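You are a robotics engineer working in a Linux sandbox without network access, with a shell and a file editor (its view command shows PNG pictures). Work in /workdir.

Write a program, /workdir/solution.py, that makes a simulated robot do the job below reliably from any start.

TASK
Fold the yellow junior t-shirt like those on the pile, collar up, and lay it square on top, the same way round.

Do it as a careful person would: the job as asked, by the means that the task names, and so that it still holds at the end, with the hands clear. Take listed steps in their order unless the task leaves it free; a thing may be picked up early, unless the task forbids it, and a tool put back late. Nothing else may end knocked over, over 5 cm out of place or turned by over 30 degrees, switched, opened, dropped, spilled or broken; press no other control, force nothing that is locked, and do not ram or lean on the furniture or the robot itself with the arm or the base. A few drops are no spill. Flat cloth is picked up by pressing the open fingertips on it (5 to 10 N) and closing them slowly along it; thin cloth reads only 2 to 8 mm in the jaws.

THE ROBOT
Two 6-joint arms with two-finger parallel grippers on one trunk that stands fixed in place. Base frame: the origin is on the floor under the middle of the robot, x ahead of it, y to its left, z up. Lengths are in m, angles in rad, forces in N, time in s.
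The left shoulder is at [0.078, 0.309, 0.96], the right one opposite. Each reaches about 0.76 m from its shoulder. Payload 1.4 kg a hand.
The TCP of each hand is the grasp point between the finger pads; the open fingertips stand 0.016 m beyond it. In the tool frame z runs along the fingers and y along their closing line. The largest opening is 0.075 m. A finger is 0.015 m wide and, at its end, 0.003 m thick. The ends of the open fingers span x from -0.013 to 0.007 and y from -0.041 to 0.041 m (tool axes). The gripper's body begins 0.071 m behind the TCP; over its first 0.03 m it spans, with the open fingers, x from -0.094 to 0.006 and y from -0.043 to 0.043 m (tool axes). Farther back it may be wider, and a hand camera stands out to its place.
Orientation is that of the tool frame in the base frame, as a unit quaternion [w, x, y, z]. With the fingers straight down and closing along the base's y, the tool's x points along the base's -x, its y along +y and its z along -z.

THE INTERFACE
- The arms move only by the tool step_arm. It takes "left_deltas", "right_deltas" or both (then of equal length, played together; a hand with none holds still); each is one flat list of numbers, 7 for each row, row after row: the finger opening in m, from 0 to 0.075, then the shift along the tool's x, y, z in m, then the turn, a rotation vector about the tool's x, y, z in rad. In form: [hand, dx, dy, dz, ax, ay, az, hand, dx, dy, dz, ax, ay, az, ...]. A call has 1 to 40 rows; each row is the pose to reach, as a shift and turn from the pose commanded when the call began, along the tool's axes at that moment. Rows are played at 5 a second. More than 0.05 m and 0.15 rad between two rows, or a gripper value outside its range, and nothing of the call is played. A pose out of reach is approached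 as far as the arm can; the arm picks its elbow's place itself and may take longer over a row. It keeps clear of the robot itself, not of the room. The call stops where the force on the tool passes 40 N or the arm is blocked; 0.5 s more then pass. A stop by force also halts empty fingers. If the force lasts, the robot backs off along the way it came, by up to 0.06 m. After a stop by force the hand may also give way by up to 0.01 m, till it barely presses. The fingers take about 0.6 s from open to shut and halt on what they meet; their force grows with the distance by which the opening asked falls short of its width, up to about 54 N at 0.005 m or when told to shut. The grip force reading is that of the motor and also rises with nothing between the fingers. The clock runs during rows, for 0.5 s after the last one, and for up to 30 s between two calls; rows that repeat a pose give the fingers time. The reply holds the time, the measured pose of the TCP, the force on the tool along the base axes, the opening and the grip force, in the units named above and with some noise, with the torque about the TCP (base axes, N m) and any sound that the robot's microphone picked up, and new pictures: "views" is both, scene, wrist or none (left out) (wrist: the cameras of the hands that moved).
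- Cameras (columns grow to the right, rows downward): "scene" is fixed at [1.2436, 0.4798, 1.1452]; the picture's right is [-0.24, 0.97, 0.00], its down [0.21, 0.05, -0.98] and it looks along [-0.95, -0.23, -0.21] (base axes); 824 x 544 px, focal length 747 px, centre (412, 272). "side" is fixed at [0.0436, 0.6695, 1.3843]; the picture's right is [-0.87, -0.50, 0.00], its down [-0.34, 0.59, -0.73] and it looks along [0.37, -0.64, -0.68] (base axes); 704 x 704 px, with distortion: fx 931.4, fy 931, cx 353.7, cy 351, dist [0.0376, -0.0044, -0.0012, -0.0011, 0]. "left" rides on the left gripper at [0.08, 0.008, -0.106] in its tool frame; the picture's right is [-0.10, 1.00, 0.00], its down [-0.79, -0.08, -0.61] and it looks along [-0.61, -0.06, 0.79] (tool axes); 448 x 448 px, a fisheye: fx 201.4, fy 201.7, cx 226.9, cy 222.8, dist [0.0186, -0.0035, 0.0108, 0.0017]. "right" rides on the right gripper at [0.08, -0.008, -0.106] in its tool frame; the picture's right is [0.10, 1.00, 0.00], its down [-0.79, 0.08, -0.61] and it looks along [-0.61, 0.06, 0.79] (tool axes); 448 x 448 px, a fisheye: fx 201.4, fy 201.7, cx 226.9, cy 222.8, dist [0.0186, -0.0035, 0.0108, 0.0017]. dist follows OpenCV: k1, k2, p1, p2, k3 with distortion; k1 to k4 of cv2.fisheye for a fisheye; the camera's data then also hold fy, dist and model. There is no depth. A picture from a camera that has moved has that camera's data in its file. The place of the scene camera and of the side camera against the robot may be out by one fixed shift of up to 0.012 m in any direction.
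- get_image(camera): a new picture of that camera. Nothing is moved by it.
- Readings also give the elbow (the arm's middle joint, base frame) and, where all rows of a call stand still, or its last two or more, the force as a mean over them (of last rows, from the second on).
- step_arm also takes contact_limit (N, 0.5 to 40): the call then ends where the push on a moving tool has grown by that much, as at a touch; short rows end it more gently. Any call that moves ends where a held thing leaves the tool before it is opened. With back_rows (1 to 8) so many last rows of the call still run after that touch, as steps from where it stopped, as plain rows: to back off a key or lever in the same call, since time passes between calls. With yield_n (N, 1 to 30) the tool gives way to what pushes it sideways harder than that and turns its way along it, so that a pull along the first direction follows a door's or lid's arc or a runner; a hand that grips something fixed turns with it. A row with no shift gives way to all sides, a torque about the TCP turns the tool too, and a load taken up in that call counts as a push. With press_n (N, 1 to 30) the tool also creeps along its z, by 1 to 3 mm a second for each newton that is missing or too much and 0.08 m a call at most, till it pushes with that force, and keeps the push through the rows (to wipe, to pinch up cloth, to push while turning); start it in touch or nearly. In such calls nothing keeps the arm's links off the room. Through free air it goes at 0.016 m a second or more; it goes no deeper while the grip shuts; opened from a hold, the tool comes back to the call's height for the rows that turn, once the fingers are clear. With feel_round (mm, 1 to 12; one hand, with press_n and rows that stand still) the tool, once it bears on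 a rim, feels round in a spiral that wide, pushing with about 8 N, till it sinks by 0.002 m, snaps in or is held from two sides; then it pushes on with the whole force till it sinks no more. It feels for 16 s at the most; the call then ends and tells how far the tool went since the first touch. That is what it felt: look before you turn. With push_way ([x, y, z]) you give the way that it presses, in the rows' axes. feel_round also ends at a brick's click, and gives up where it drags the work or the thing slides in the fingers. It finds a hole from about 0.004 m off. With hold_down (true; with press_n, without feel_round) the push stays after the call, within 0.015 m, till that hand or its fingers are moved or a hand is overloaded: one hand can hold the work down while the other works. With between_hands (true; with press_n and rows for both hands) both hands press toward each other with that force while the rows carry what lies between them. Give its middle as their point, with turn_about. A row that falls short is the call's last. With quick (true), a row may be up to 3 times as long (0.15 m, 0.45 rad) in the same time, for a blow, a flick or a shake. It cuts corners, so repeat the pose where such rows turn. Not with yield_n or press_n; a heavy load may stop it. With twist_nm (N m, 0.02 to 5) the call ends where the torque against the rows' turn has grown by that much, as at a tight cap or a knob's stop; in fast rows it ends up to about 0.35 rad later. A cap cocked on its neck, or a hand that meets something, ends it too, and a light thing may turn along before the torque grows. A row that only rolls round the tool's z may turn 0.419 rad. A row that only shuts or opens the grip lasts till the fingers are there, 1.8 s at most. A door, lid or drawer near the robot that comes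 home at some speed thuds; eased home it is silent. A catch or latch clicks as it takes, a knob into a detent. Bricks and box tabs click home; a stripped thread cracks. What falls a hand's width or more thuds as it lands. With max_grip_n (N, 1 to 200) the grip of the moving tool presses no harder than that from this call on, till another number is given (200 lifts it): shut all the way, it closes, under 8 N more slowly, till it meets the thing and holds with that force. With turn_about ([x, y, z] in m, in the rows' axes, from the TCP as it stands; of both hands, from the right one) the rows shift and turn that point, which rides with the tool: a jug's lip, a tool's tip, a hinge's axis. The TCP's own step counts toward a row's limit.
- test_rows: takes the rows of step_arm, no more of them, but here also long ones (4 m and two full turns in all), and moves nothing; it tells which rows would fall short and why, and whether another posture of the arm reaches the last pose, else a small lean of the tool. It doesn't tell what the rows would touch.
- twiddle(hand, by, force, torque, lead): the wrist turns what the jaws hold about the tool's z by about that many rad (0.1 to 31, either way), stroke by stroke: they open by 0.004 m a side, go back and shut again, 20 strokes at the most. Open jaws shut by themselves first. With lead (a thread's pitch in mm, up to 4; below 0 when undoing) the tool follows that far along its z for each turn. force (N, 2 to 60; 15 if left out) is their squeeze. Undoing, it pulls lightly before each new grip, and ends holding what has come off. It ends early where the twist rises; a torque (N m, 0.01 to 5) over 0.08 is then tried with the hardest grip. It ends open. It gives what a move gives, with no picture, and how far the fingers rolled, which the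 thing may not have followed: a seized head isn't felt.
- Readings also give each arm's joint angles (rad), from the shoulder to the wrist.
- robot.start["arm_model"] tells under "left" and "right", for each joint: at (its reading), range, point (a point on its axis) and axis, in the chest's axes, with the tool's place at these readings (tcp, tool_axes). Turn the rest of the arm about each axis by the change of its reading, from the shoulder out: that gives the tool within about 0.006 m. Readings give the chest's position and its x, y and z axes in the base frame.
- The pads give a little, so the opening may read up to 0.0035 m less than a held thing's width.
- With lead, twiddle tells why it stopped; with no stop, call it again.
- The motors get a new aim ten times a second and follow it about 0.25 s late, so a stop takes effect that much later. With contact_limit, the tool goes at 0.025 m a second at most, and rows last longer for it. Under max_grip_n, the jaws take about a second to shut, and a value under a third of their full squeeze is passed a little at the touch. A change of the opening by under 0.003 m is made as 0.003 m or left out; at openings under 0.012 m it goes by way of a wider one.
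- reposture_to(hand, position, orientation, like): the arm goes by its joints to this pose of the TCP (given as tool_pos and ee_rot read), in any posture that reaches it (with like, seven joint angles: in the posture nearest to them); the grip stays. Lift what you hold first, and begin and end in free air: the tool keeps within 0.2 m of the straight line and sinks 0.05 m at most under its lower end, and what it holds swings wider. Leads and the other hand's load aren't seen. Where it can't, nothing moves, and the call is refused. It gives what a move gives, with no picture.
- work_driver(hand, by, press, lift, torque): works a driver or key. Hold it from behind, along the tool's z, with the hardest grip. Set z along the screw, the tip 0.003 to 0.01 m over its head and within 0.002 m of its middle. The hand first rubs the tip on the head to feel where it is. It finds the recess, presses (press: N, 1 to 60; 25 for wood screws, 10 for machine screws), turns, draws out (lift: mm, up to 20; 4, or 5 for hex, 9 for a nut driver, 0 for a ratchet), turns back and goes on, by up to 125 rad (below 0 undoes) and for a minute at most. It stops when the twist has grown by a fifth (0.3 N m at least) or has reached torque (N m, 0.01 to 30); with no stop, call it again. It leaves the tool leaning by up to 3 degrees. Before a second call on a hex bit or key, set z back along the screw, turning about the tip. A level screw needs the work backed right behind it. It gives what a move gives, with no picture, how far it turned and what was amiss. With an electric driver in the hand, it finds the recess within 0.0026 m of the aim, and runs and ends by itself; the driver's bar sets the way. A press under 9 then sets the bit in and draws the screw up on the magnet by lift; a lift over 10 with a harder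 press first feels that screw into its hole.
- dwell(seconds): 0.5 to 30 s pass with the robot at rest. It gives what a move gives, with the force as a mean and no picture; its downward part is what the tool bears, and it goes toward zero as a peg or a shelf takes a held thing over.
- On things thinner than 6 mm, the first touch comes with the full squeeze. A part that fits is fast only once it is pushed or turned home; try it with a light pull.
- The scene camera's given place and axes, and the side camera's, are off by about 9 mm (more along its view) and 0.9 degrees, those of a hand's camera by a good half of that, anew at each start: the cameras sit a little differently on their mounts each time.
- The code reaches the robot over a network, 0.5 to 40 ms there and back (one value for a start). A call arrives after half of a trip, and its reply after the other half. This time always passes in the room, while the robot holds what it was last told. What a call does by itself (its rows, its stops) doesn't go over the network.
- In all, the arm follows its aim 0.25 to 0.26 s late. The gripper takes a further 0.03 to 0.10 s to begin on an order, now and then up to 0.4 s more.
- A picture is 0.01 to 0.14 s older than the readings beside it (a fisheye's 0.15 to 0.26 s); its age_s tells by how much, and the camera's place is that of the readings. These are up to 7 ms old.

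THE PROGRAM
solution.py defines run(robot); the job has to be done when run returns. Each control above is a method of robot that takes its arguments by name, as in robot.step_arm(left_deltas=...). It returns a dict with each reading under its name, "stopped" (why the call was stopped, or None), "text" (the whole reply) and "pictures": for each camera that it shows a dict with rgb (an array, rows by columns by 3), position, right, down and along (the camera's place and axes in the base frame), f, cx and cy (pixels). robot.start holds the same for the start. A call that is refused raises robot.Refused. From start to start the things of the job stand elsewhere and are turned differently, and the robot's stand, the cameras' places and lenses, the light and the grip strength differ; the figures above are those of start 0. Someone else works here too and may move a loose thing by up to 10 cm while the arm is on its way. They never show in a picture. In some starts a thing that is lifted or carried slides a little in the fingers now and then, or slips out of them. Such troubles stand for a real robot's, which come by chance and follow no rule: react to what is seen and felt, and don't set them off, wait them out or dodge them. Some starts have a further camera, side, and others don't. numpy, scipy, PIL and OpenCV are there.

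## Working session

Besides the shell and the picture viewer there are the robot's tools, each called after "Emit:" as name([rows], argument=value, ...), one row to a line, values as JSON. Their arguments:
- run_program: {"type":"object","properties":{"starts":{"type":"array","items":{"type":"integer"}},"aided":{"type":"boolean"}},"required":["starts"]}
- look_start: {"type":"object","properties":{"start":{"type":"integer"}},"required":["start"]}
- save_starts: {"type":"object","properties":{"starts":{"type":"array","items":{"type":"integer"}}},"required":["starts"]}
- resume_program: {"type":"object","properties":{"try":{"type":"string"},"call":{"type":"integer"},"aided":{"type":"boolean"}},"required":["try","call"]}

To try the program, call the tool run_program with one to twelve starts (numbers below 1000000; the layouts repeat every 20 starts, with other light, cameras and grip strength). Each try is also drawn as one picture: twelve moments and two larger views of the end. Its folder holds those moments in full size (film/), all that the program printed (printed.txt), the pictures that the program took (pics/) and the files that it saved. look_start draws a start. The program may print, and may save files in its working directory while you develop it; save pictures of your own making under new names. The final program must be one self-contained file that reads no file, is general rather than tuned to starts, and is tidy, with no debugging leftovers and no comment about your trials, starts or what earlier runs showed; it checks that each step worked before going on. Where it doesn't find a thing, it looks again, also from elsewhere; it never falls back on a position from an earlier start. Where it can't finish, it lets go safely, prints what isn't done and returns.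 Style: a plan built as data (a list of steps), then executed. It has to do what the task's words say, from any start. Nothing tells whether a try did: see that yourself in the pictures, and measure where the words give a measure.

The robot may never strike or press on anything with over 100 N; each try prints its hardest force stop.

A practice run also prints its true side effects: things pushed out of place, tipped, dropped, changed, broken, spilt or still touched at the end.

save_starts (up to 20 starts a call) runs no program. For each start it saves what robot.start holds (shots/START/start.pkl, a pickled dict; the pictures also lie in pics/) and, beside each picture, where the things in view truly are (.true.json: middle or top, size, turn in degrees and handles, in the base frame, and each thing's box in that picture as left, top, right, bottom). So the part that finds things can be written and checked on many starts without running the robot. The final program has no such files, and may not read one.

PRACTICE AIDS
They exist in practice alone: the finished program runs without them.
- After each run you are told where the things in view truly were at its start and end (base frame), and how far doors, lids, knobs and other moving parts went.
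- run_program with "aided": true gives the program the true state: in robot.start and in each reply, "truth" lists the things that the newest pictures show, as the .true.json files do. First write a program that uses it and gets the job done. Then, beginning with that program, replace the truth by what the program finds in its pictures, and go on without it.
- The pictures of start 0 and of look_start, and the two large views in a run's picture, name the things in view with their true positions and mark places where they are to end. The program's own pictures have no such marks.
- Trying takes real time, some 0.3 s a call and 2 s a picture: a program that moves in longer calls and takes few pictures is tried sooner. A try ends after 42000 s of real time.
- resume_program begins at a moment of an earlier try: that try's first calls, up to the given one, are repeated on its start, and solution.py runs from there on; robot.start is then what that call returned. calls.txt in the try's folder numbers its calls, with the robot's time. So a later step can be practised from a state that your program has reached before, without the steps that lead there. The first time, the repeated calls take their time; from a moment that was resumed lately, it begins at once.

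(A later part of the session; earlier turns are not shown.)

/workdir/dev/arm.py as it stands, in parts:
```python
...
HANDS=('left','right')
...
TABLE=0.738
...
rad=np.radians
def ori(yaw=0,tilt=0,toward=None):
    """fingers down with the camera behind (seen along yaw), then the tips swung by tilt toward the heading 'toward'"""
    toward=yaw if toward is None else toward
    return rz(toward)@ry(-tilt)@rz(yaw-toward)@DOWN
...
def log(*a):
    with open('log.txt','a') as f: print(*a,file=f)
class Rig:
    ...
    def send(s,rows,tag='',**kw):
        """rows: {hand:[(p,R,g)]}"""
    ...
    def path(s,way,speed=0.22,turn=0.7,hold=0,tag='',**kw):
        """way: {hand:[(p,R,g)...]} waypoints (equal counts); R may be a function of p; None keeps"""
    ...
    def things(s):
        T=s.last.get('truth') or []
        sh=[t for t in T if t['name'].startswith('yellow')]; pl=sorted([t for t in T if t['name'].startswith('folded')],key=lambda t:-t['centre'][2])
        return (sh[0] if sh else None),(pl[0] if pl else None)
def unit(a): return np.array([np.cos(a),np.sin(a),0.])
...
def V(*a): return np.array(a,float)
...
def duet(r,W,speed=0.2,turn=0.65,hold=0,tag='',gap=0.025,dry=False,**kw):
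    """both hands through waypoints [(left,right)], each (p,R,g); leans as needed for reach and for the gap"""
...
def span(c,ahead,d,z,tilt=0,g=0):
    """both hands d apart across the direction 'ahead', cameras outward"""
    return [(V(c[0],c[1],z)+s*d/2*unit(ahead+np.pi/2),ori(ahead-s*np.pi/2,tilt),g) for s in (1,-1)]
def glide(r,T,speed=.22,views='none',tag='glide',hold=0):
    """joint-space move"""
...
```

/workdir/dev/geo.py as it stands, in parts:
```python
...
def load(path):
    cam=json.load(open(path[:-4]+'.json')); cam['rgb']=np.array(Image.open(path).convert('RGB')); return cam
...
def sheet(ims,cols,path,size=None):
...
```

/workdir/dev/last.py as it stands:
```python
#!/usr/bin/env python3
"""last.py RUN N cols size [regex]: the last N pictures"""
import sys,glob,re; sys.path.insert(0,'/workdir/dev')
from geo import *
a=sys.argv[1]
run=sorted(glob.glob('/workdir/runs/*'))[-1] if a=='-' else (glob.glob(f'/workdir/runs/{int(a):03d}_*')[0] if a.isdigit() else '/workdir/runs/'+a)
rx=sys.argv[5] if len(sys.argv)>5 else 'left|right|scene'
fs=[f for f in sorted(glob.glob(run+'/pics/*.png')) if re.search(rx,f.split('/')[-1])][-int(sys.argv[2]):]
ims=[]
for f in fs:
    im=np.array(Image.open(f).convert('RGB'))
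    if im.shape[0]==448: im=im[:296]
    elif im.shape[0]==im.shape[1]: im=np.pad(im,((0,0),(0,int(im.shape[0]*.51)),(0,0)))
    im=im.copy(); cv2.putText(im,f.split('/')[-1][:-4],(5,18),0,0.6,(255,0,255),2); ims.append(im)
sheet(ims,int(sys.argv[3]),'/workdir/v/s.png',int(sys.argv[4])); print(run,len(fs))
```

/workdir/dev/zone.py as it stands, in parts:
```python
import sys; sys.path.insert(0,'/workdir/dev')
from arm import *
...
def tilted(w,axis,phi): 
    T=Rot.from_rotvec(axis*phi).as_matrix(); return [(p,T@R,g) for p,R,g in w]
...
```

```bash
cd /workdir; grep -v "T own" runs/054_start16/log.txt | tail -32; tail -4 runs/054_start16/calls.txt | cut -c1-150; rm -f v/s.png; python3 dev/last.py 054 3 3 560
```

```text
[2]  t=118.4 real=1 rows=7 stop=None
     right [ 0.435 -0.206  0.754] err [1. 5. 4.] rot 0.9 F [0.3, 0.1, 0.9] open 0.075 0.1
[3]  t=120.5 real=3 rows=8 stop=None
     right [ 0.407 -0.29   0.745] err [-3.  5. -5.] rot 1.2 F [2.4, 1.5, -1.1] open 0.075 0.2
[4]  t=122.1 real=2 rows=5 stop=None
     right [ 0.4   -0.253  0.873] err [-3.  1. -7.] rot 1.2 F [-1.3, -1.1, -2.4] open 0.075 0.1
   PILE [0.487, -0.373, 0.792] 10.0
   PILE [0.487, -0.373, 0.792] 10.0
[5] glide t=127.4 real=3 rows=24 stop=None
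     right [ 0.571 -0.495  0.886] err [ 2. -1.  6.] rot 1.1 F [3.7, -1.6, 1.2] open 0.075 0.1
[6]  t=129.4 real=1 rows=7 stop=None
     right [ 0.567 -0.485  0.756] err [-1. -2.  6.] rot 0.6 F [-0.4, -0.2, 0.4] open 0.075 0.1
[7]  t=134.3 real=9 rows=22 stop=None
     right [ 0.538 -0.235  0.753] err [ 9. -1.  3.] rot 2.0 F [8.9, 0.2, -0.3] open 0.075 0.0
[8]  t=135.8 real=3 rows=5 stop=None
     right [ 0.567 -0.247  0.872] err [-2. -1. -8.] rot 1.1 F [1.8, 0.8, -0.1] open 0.075 0.0
   PILE [0.414, -0.255, 0.792] 66.0
[9] glide t=139.8 real=2 rows=17 stop=None
     left [0.456 0.154 0.836] err [2. 2. 6.] rot 0.6 F [-4.2, 0.8, 0.5] open 0.0702 0.2
     right [0.335 0.034 0.825] err [-1. -1. -5.] rot 1.3 F [3.6, 3.4, -0.1] open 0.07 0.1
[10] hover t=141.1 real=3 rows=4 stop=None
     left [0.455 0.153 0.773] err [2. 1. 5.] rot 0.8 F [-0.4, -0.2, 1.4] open 0.0702 0.0
     right [0.338 0.037 0.775] err [2. 2. 7.] rot 0.7 F [0.6, 0.4, 1.6] open 0.07 0.1
[11] down t=142.3 real=8 rows=3 stop=None
     left [0.456 0.153 0.752] err [4. 1. 7.] rot 0.8 F [0.1, -0.2, 1.8] open 0.0702 0.1
     right [0.338 0.037 0.752] err [2. 3. 9.] rot 1.0 F [0.1, 0.2, 2.0] open 0.07 0.0
[12] down t=143.0 real=7 rows=1 stop=None
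     left [0.456 0.152 0.747] err [ 5.  1. 10.] rot 1.1 F [-0.4, -0.2, 3.2] open 0.0702 0.1
     right [0.339 0.039 0.751] err [ 4.  6. 15.] rot 1.6 F [-0.4, -0.5, 6.5] open 0.07 0.0
[13] close t=147.1 real=48 rows=8 stop=None
     left [0.455 0.153 0.747] err [16. -6. 23.] rot 3.8 F [-1.2, 0.1, 9.3] open 0.006 40.8
     right [0.336 0.041 0.75 ] err [20. 29. 27.] rot 7.3 F [-0.6, 0.2, 8.8] open 0.0056 42.8
51 141.1 s step_arm
52 142.3 s step_arm
53 143.0 s step_arm
54 147.1 s step_arm
/workdir/runs/054_start16 3
```

View /workdir/v/s.png

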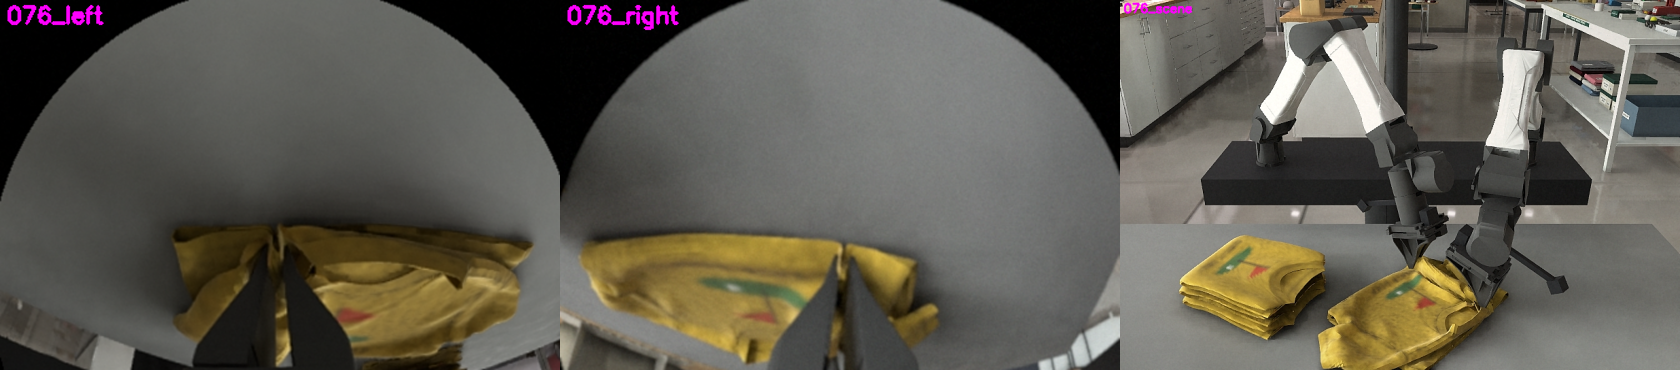

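```bash
cd /workdir; cat > solution.py <<'E'
import sys,os; sys.path.insert(0,'/workdir/dev')
from fx import *
from zone import tilted
def run(robot):
    r=Rig(robot); n=int(os.path.basename(os.getcwd())[:3])
    th=rad(45); u=unit(th); v=unit(th+np.pi/2)
    N=V(.548,.108,0); M=N-.118*u
    F=lambda l,h,d=.17,t=22,g=0:span(M+l*v,th-np.pi/2,d,TABLE+h,rad(t),g)
    B=V(.414,-.255,0); tb=rad(66); ub=unit(tb); vb=unit(tb+np.pi/2)
    G=lambda l,h,phi,d=.175,t=18,g=0:tilted(span(B+l*vb,tb-np.pi/2,d,.802+h,rad(t),g),-ub,rad(phi))
    duet(r,[F(.09,.05),F(0.02,.2),F(-.02,.36,.175)],speed=.15)
    duet(r,[G(.05,.33,45)],speed=.15,hold=3,views='both')
    duet(r,[G(.03,.27,50),G(-.07,.2,50),G(-.125,.155,50)],speed=.12,views='both')
    pe={55:55,56:75}[n]
    duet(r,[G(-.085,.135,50),G(.02,.07,pe),G(.06,.035,pe)],speed=.1,views='both')
    w=G(.06,.035,pe,g=.025)
    r.send({h:[(*r.cmd[h],.025)]*3 for h in HANDS},'open',views='both')
    duet(r,[[(r.cmd[h][0]-.05*r.cmd[h][1][:,2],None,.025) for h in HANDS]],speed=.08)
    duet(r,[[(r.cmd[h][0]+[0,0,.08],None,.025) for h in HANDS]],speed=.12)
    glide(r,{'left':(V(.44,.05,.97),ori(-.5),.04),'right':(V(.47,-.25,.98),ori(0),.04)},views='both')
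    log(r.things()[0])
E
```

```text
(no output)
```

Emit:
resume_program(try="054_start16", call=54, aided=true)

```text
start 16: the program ran to its end; ended at 167 s after 8 calls; force stops 0; side effects: junior pile was pushed out of place; picture: runs/055_start16/film.png
truly, at the start (base frame, m): yellow junior t-shirt middle [0.409, -0.032, 0.77], its own corners (two of the hem, then the upper outer ends) [[0.375, -0.045, 0.742], [0.421, -0.053, 0.742], [0.47, -0.1, 0.741], [0.378, 0.058, 0.741]], the middle of its top edge [0.466, 0.0, 0.741], 21% lying open; folded yellow t-shirt middle [0.485, -0.338, 0.792], turned -94.0 degrees; folded yellow t-shirt middle [0.484, -0.34, 0.771], turned -92.0 degrees; folded yellow t-shirt middle [0.49, -0.347, 0.75], turned -95.0 degrees
truly, at the end (base frame, m): yellow junior t-shirt middle [0.421, -0.251, 0.816], its own corners (two of the hem, then the upper outer ends) [[0.457, -0.168, 0.804], [0.497, -0.178, 0.805], [0.405, -0.214, 0.803], [0.465, -0.237, 0.815]], the middle of its top edge [0.454, -0.137, 0.819], 28% lying open; folded yellow t-shirt middle [0.414, -0.255, 0.792], turned -24.0 degrees; folded yellow t-shirt middle [0.412, -0.258, 0.771], turned -23.0 degrees; folded yellow t-shirt middle [0.416, -0.255, 0.75], turned -26.0 degrees
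```

```bash
cd /workdir; cat runs/055_start16/log.txt | cut -c1-330; rm -f v/s.png; python3 dev/last.py 055 15 3 560
```

```text
restored 0.00037626449814522945 /workdir/runs/054_start16/state.pkl
[1]  t=150.7 real=29 rows=14 stop=None
     left [0.54  0.074 1.084] err [ -1.   2. -14.] rot 2.7 F [-5.0, 2.3, -5.5] open 0.0056 39.9
     right [ 0.42  -0.046  1.087] err [  4.   5. -11.] rot 1.4 F [0.5, 1.6, -0.2] open 0.0056 41.9
      T own [[0.548, 0.084, 1.02], [0.553, 0.087, 0.885], [0.519, 0.019, 0.802], [0.487, 0.053, 0.98]] neck [0.577, 0.069, 1.045] open 0.11 top 1.112
[2]  t=153.9 real=29 rows=13 stop=None
     left [ 0.399 -0.154  1.129] err [-5.  1. -3.] rot 1.3 F [-2.99, 6.01, -5.25] open 0.0056 39.8
     right [ 0.33  -0.315  1.131] err [-2. -1. -1.] rot 1.0 F [0.13, 0.96, 1.18] open 0.0052 40.9
      T own [[0.4, -0.148, 1.067], [0.406, -0.147, 0.933], [0.397, -0.219, 0.847], [0.366, -0.193, 1.014]] neck [0.428, -0.15, 1.091] open 0.11 top 1.153
[3]  t=156.7 real=36 rows=11 stop=None
     left [ 0.556 -0.224  0.952] err [-8.  1. -5.] rot 2.0 F [-8.1, 8.9, -1.5] open 0.0056 40.1
     right [ 0.485 -0.383  0.953] err [-8.  3. -4.] rot 1.6 F [-4.0, 0.9, -1.4] open 0.0052 40.6
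      T own [[0.553, -0.21, 0.896], [0.499, -0.179, 0.813], [0.409, -0.226, 0.816], [0.522, -0.254, 0.834]] neck [0.584, -0.213, 0.922] open 0.18 top 0.975
[4]  t=159.7 real=41 rows=12 stop=None
     left [ 0.395 -0.151  0.831] err [ 1. -1. -6.] rot 1.1 F [2.0, -2.9, -0.5] open 0.0056 39.9
     right [ 0.328 -0.308  0.842] err [5. 2. 5.] rot 1.3 F [-0.6, -1.2, 0.1] open 0.0052 40.4
      T own [[0.454, -0.167, 0.805], [0.496, -0.178, 0.805], [0.405, -0.214, 0.803], [0.465, -0.237, 0.815]] neck [0.454, -0.142, 0.836] open 0.26 top 0.856
[5] open t=161.1 real=15 rows=3 stop=None
     left [ 0.394 -0.15   0.829] err [-0.  1. -8.] rot 1.5 F [2.06, -2.73, -1.71] open 0.0246 0.2
     right [ 0.328 -0.309  0.842] err [4. 2. 5.] rot 1.2 F [1.22, 0.13, 0.26] open 0.0252 0.0
      T own [[0.457, -0.168, 0.804], [0.497, -0.178, 0.805], [0.405, -0.215, 0.803], [0.465, -0.237, 0.815]] neck [0.458, -0.144, 0.826] open 0.27 top 0.854
[6]  t=162.5 real=13 rows=4 stop=None
     left [ 0.367 -0.12   0.859] err [ 1.  1. -5.] rot 0.8 F [1.7, -2.5, -2.6] open 0.0246 0.0
     right [ 0.289 -0.31   0.874] err [-1. -1. -0.] rot 0.7 F [0.1, 0.0, -1.0] open 0.0252 0.1
      T own [[0.457, -0.168, 0.804], [0.497, -0.178, 0.805], [0.405, -0.214, 0.803], [0.465, -0.237, 0.815]] neck [0.454, -0.137, 0.819] open 0.28 top 0.842
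[7]  t=163.8 real=5 rows=4 stop=None
     left [ 0.366 -0.118  0.935] err [ 1.  3. -9.] rot 1.0 F [0.7, 0.4, -3.6] open 0.0246 0.1
     right [ 0.29  -0.309  0.95 ] err [-0. -0. -4.] rot 0.7 F [0.9, 0.2, -2.3] open 0.0252 0.1
[8] glide t=167.5 real=4 rows=15 stop=None
     left [0.44  0.05  0.973] err [-0. -0.  3.] rot 0.9 F [-1.7, 0.8, -0.3] open 0.0396 0.0
     right [ 0.47  -0.251  0.982] err [ 0. -1.  2.] rot 1.1 F [-7.6, -0.4, -3.7] open 0.0402 0.0
{'name': 'yellow junior t-shirt', 'centre': [0.421, -0.251, 0.816], 'corners': [[0.364, -0.13, 0.82], [0.307, -0.32, 0.829], [0.449, -0.372, 0.835], [0.546, -0.191, 0.812]], 'top_z': 0.842, 'own_corners': [[0.457, -0.168, 0.804], [0.497, -0.178, 0.805], [0.405, -0.214, 0.803], [0.465, -0.237, 0.815]], 'lies_open': 0.28, 'neck': 
/workdir/runs/055_start16 15
```

View /workdir/v/s.png

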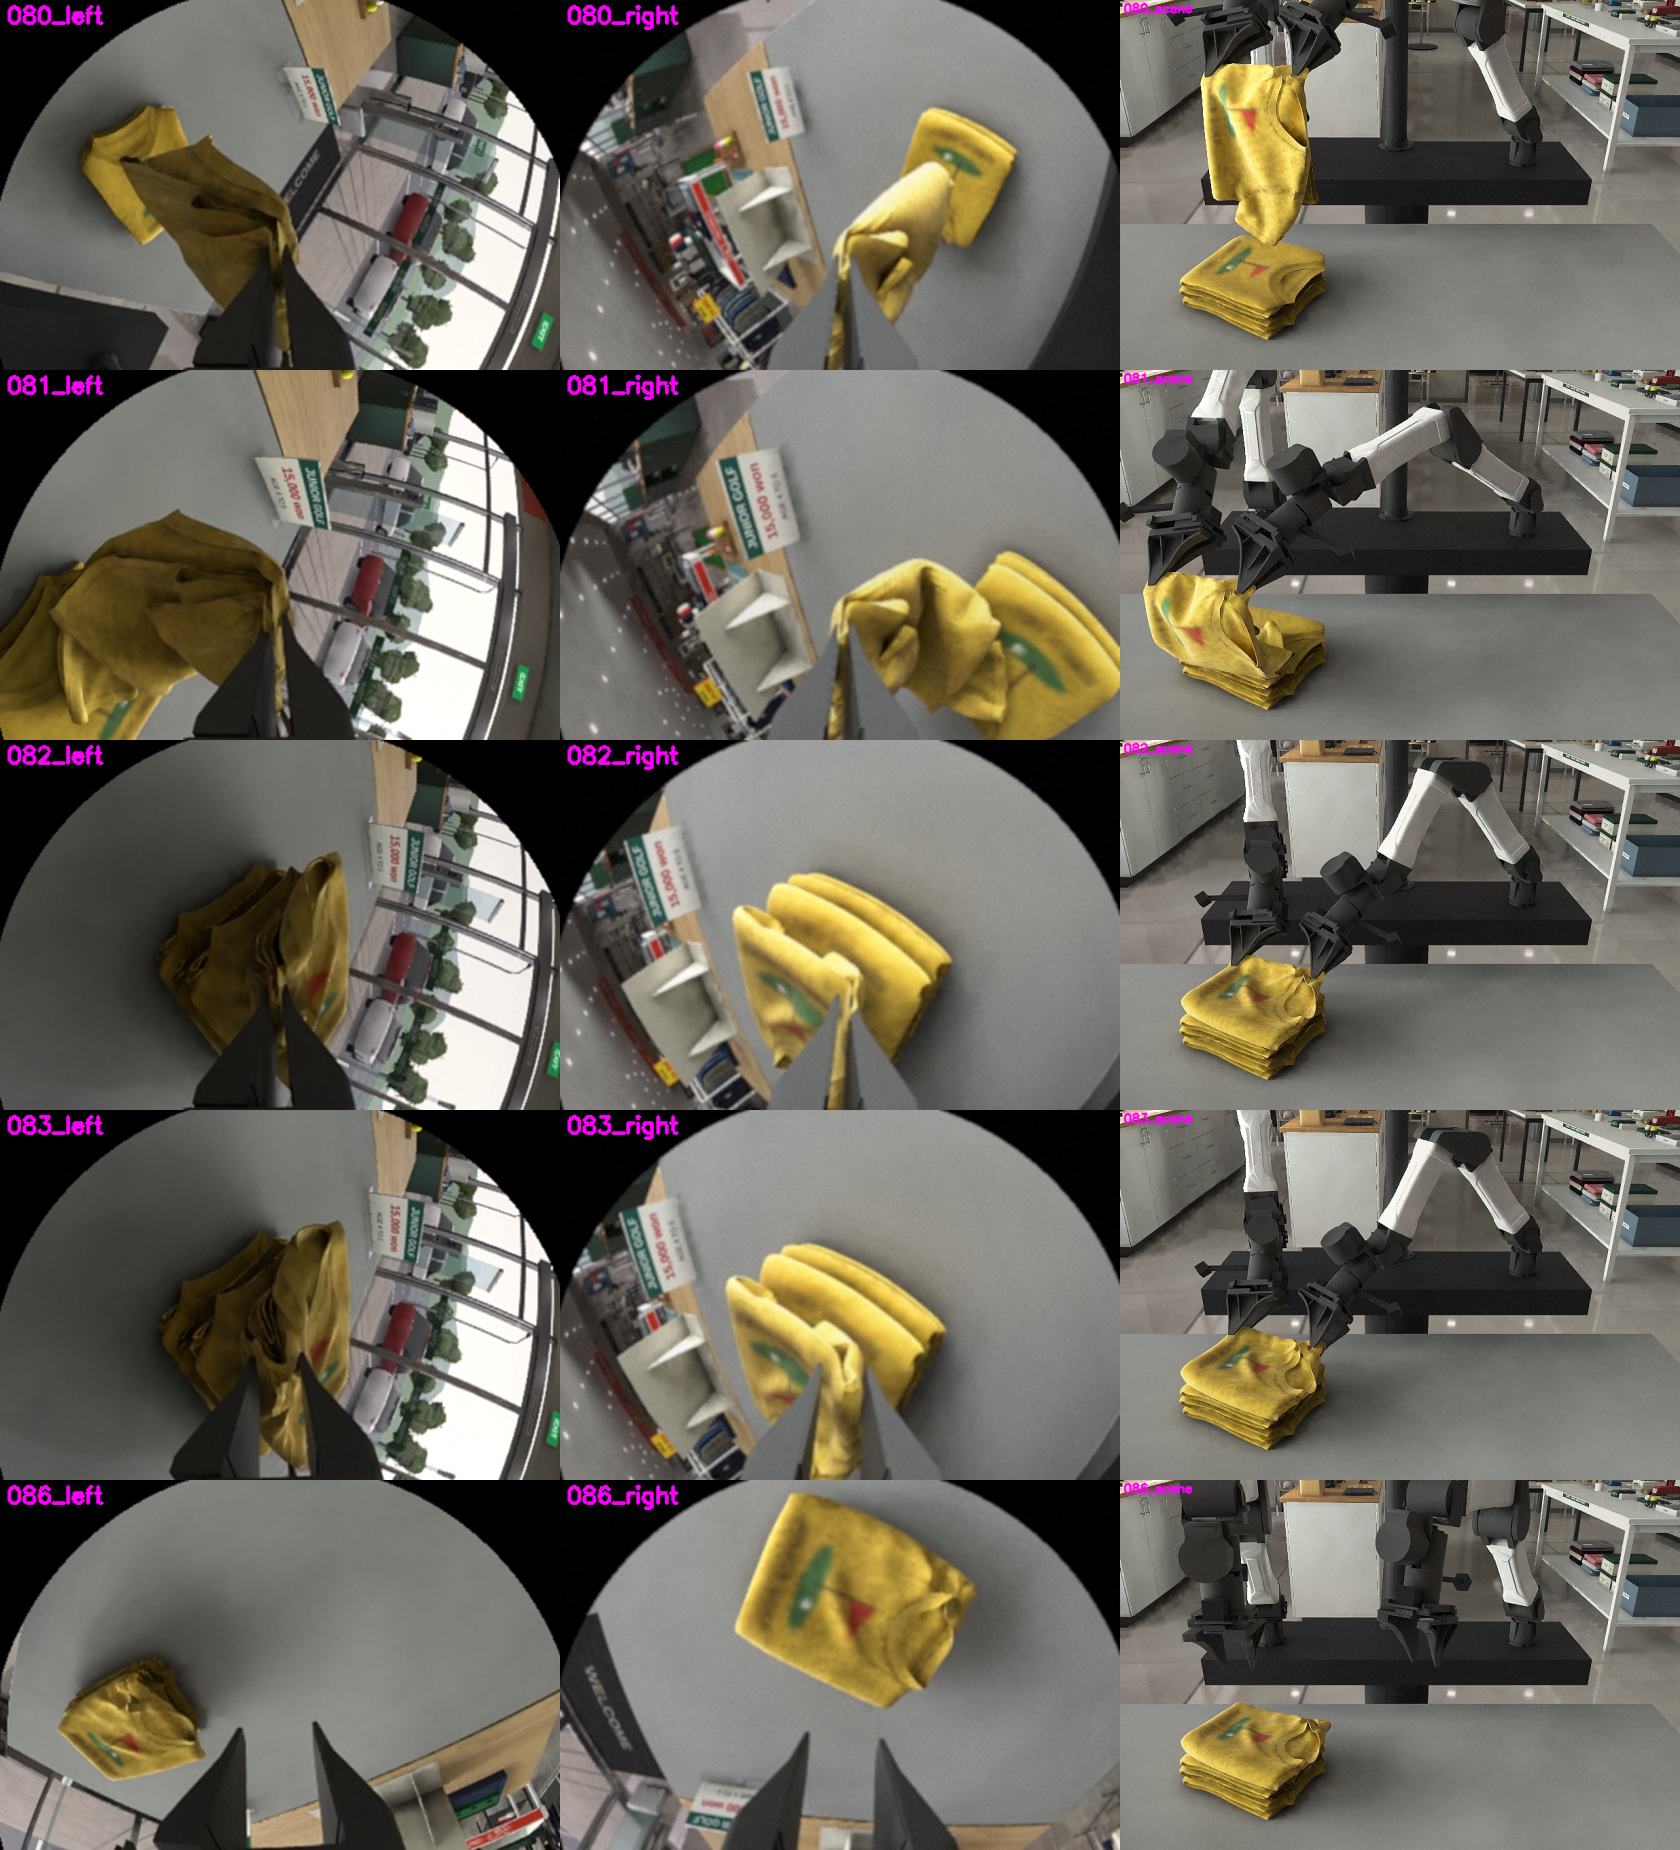

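```bash
cd /workdir
cd dev; time python3 cal2.py; python3 - <<'E'
import pickle
s=pickle.load(open('/workdir/shots/3/start.pkl','rb'))
print({k:v for k,v in s.items() if k not in('pictures','text','arm_model','truth')})
print({k:{a:b for a,b in v.items() if a!='rgb'} for k,v in s['pictures'].items()})
E
```

```text
009_start16 ['dq', 'mr', 'mt'] rms px 0.628 free 0.335
009_start16 ['dq', 'mr', 'mt', 'flex'] rms px 0.548 free 0.335
009_start16 ['dq', 'mr', 'mt', 'flex', 'back'] rms px 0.531 free 0.335
   left {'dq': [-2.38, -0.25, 4.57, -3.97, 1.65, 1.31], 'mr': [0.31, -0.12, 0.15], 'mt': [-1.75, 3.73, -4.01], 'flex': [0.0, 0.13, -3.6, 1.07, 1.54, 1.85], 'back': [0.04, 0.05, -0.08, 0.01, -0.04, 0.04]}
   right {'dq': [-1.5, 0.51, 0.88, 2.64, -0.93, 0.07], 'mr': [0.35, -0.36, 0.08], 'mt': [4.37, 1.74, -1.01], 'flex': [0.0, 0.27, -1.24, 0.64, 0.4, -0.64], 'back': [0.01, 0.04, -0.07, -0.03, 0.07, -0.03]}
   tip err mm left [  7.46 -15.85   0.86] [6.29 5.1  2.85]
   tip err mm right [ -3.93 -16.92  -7.55] [6.63 3.53 3.1 ]
009_start16 ['dq', 'mr', 'mt', 'flex', 'back', 'br', 'bt', 'dl', 'sc'] rms px 0.477 free 0.335
009_start3 ['dq', 'mr', 'mt'] rms px 0.797 free 0.331
009_start3 ['dq', 'mr', 'mt', 'flex'] rms px 0.708 free 0.331
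009_start3 ['dq', 'mr', 'mt', 'flex', 'back'] rms px 0.689 free 0.331
   left {'dq': [2.32, -0.42, 2.68, 1.17, 1.01, 0.43], 'mr': [-0.29, -0.16, 0.16], 'mt': [-2.05, 0.02, 20.39], 'flex': [0.0, 0.18, -1.34, 0.83, 3.69, 1.73], 'back': [0.0, 0.05, -0.12, 0.05, 0.14, -0.03]}
   right {'dq': [1.66, 0.67, 2.59, -5.7, 1.59, -2.24], 'mr': [0.19, -0.0, -0.09], 'mt': [-3.29, -0.25, 0.24], 'flex': [0.0, 0.28, -1.31, 0.59, 0.36, -0.32], 'back': [0.04, 0.06, -0.0, -0.01, 0.07, -0.03]}
   tip err mm left [-5.81 22.77 -7.14] [8.72 4.94 2.4 ]
   tip err mm right [ 8.73 22.12 -7.69] [8.83 5.31 2.66]
009_start3 ['dq', 'mr', 'mt', 'flex', 'back', 'br', 'bt', 'dl', 'sc'] rms px 0.637 free 0.331
009_start9 ['dq', 'mr', 'mt'] rms px 0.727 free 0.334
009_start9 ['dq', 'mr', 'mt', 'flex'] rms px 0.674 free 0.334
009_start9 ['dq', 'mr', 'mt', 'flex', 'back'] rms px 0.646 free 0.334
   left {'dq': [-0.42, 1.05, 1.29, 0.85, 2.15, -2.99], 'mr': [-0.06, -0.14, -0.11], 'mt': [-5.12, 3.21, 7.27], 'flex': [0.0, 0.23, -1.29, 0.71, 0.13, 0.09], 'back': [-0.04, 0.09, -0.42, 0.3, 0.1, 0.02]}
   right {'dq': [0.18, 1.02, 0.95, 0.39, 0.01, -4.14], 'mr': [0.27, -0.16, 0.01], 'mt': [6.28, -1.24, -10.44], 'flex': [0.0, 0.24, -0.57, 0.43, 1.67, -0.81], 'back': [0.01, 0.06, -0.08, -0.01, 0.08, 0.03]}
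   tip err mm left [ -4.07   2.77 -11.37] [2.12 1.54 3.22]
   tip err mm right [ -3.22  -1.75 -12.81] [1.84 1.89 2.98]
009_start9 ['dq', 'mr', 'mt', 'flex', 'back', 'br', 'bt', 'dl', 'sc'] rms px 0.619 free 0.334
{'stopped': None, 'clock': 0.0, 'left_tool_pos': [0.2735, 0.0263, 0.9823], 'left_ee_rot': [0.007, 0.003, 1.0, -0.002], 'left_force': [0.0, 0.7, 0.3], 'left_torque': [0.0, -0.04, 0.03], 'left_opening': 0.0749, 'left_finger_force': 0.0, 'left_joint angles': [0.819, 0.396, 0.0, 1.339, 1.396, 1.578, 0.815], 'left_elbow': [0.1429, 0.211, 1.204], 'right_tool_pos': [0.3178, -0.2295, 1.0155], 'right_ee_rot': [-0.009, -0.001, 1.0, 0.002], 'right_force': [-0.4, -0.8, -0.3], 'right_torque': [-0.02, -0.03, -0.01], 'right_opening': 0.0749, 'right_finger_force': 0.1, 'right_joint angles': [0.227, 0.168, 0.0, 1.506, 1.484, 1.564, 0.225], 'right_elbow': [0.1221, -0.2859, 1.2199], 'chest position': [0.0001, 0.0001, 0.96], 'chest axes': [[1.0, 0.0, 0.0], [0.0, 1.0, 0.0], [0.0, 0.0, 1.0]]}
{'scene': {'position': array([ 1.0305, -0.2533,  1.2018]), 'right': array([0.1997, 0.9799, 0.    ]), 'down': array([ 0.4349, -0.0886, -0.8961]), 'along': array([-0.8781,  0.1789, -0.4438]), 'f': 723.8, 'cx': 412.0, 'cy': 272.0, 'age_s': 0.089}, 'right': {'position': array([ 0.2395, -0.2385,  1.1231]), 'right': array([-0.0991,  0.9951,  0.0061]), 'down': array([0.7974, 0.0758, 0.5987]), 'along': array([ 0.5953,  0.0642, -0.8009]), 'f': 201.4, 'cx': 226.9, 'cy': 222.8, 'fy': 201.7, 'dist': array([ 0.0186, -0.0035,  0.0108,  0.0017]), 'model': 'fisheye', 'age_s': 0.176}, 'left': {'position': array([0.1928, 0.0355, 1.0873]), 'right': array([ 1.015e-01,  9.948e-01, -8.000e-04]), 'down': array([ 0.7789, -0.079 ,  0.6221]), 'along': array([ 0.6189, -0.0637, -0.7829]), 'f': 201.4, 'cx': 226.9, 'cy': 222.8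, 'fy': 201.7, 'dist': array([ 0.0186, -0.0035,  0.0108,  0.0017]), 'model': 'fisheye', 'age_s': 0.203}, 'side': {'position': array([ 0.3337, -0.5697,  1.4064]), 'right': array([ 0.9848, -0.1735,  0.    ]), 'down': array([-0.1197, -0.6794, -0.724 ]), 'along': array([ 0.1256,  0.713 , -0.6898]), 'f': 931.4, 'cx': 353.7, 'cy': 351.0, 'fy': 931.0, 'dist': array([ 0.0376, -0.0044, -0.0012, -0.0011,  0.    ]), 'model': 'radial', 'age_s': 0.079}}
real	0m11.844s
user	0m13.911s
sys	0m0.460s
```

```bash
cd /workdir; rm -f v/s.png; python3 - <<'E'
import sys; sys.path.insert(0,'dev')
from geo import *
ims=[np.array(Image.open(f'shots/{s}/pics/'+sorted([f for f in __import__('os').listdir(f'shots/{s}/pics') if f.endswith('right.png')])[0]).convert('RGB')) for s in range(20)]
sheet(ims,5,'v/s.png',360)
E
```

```text
(no output)
```

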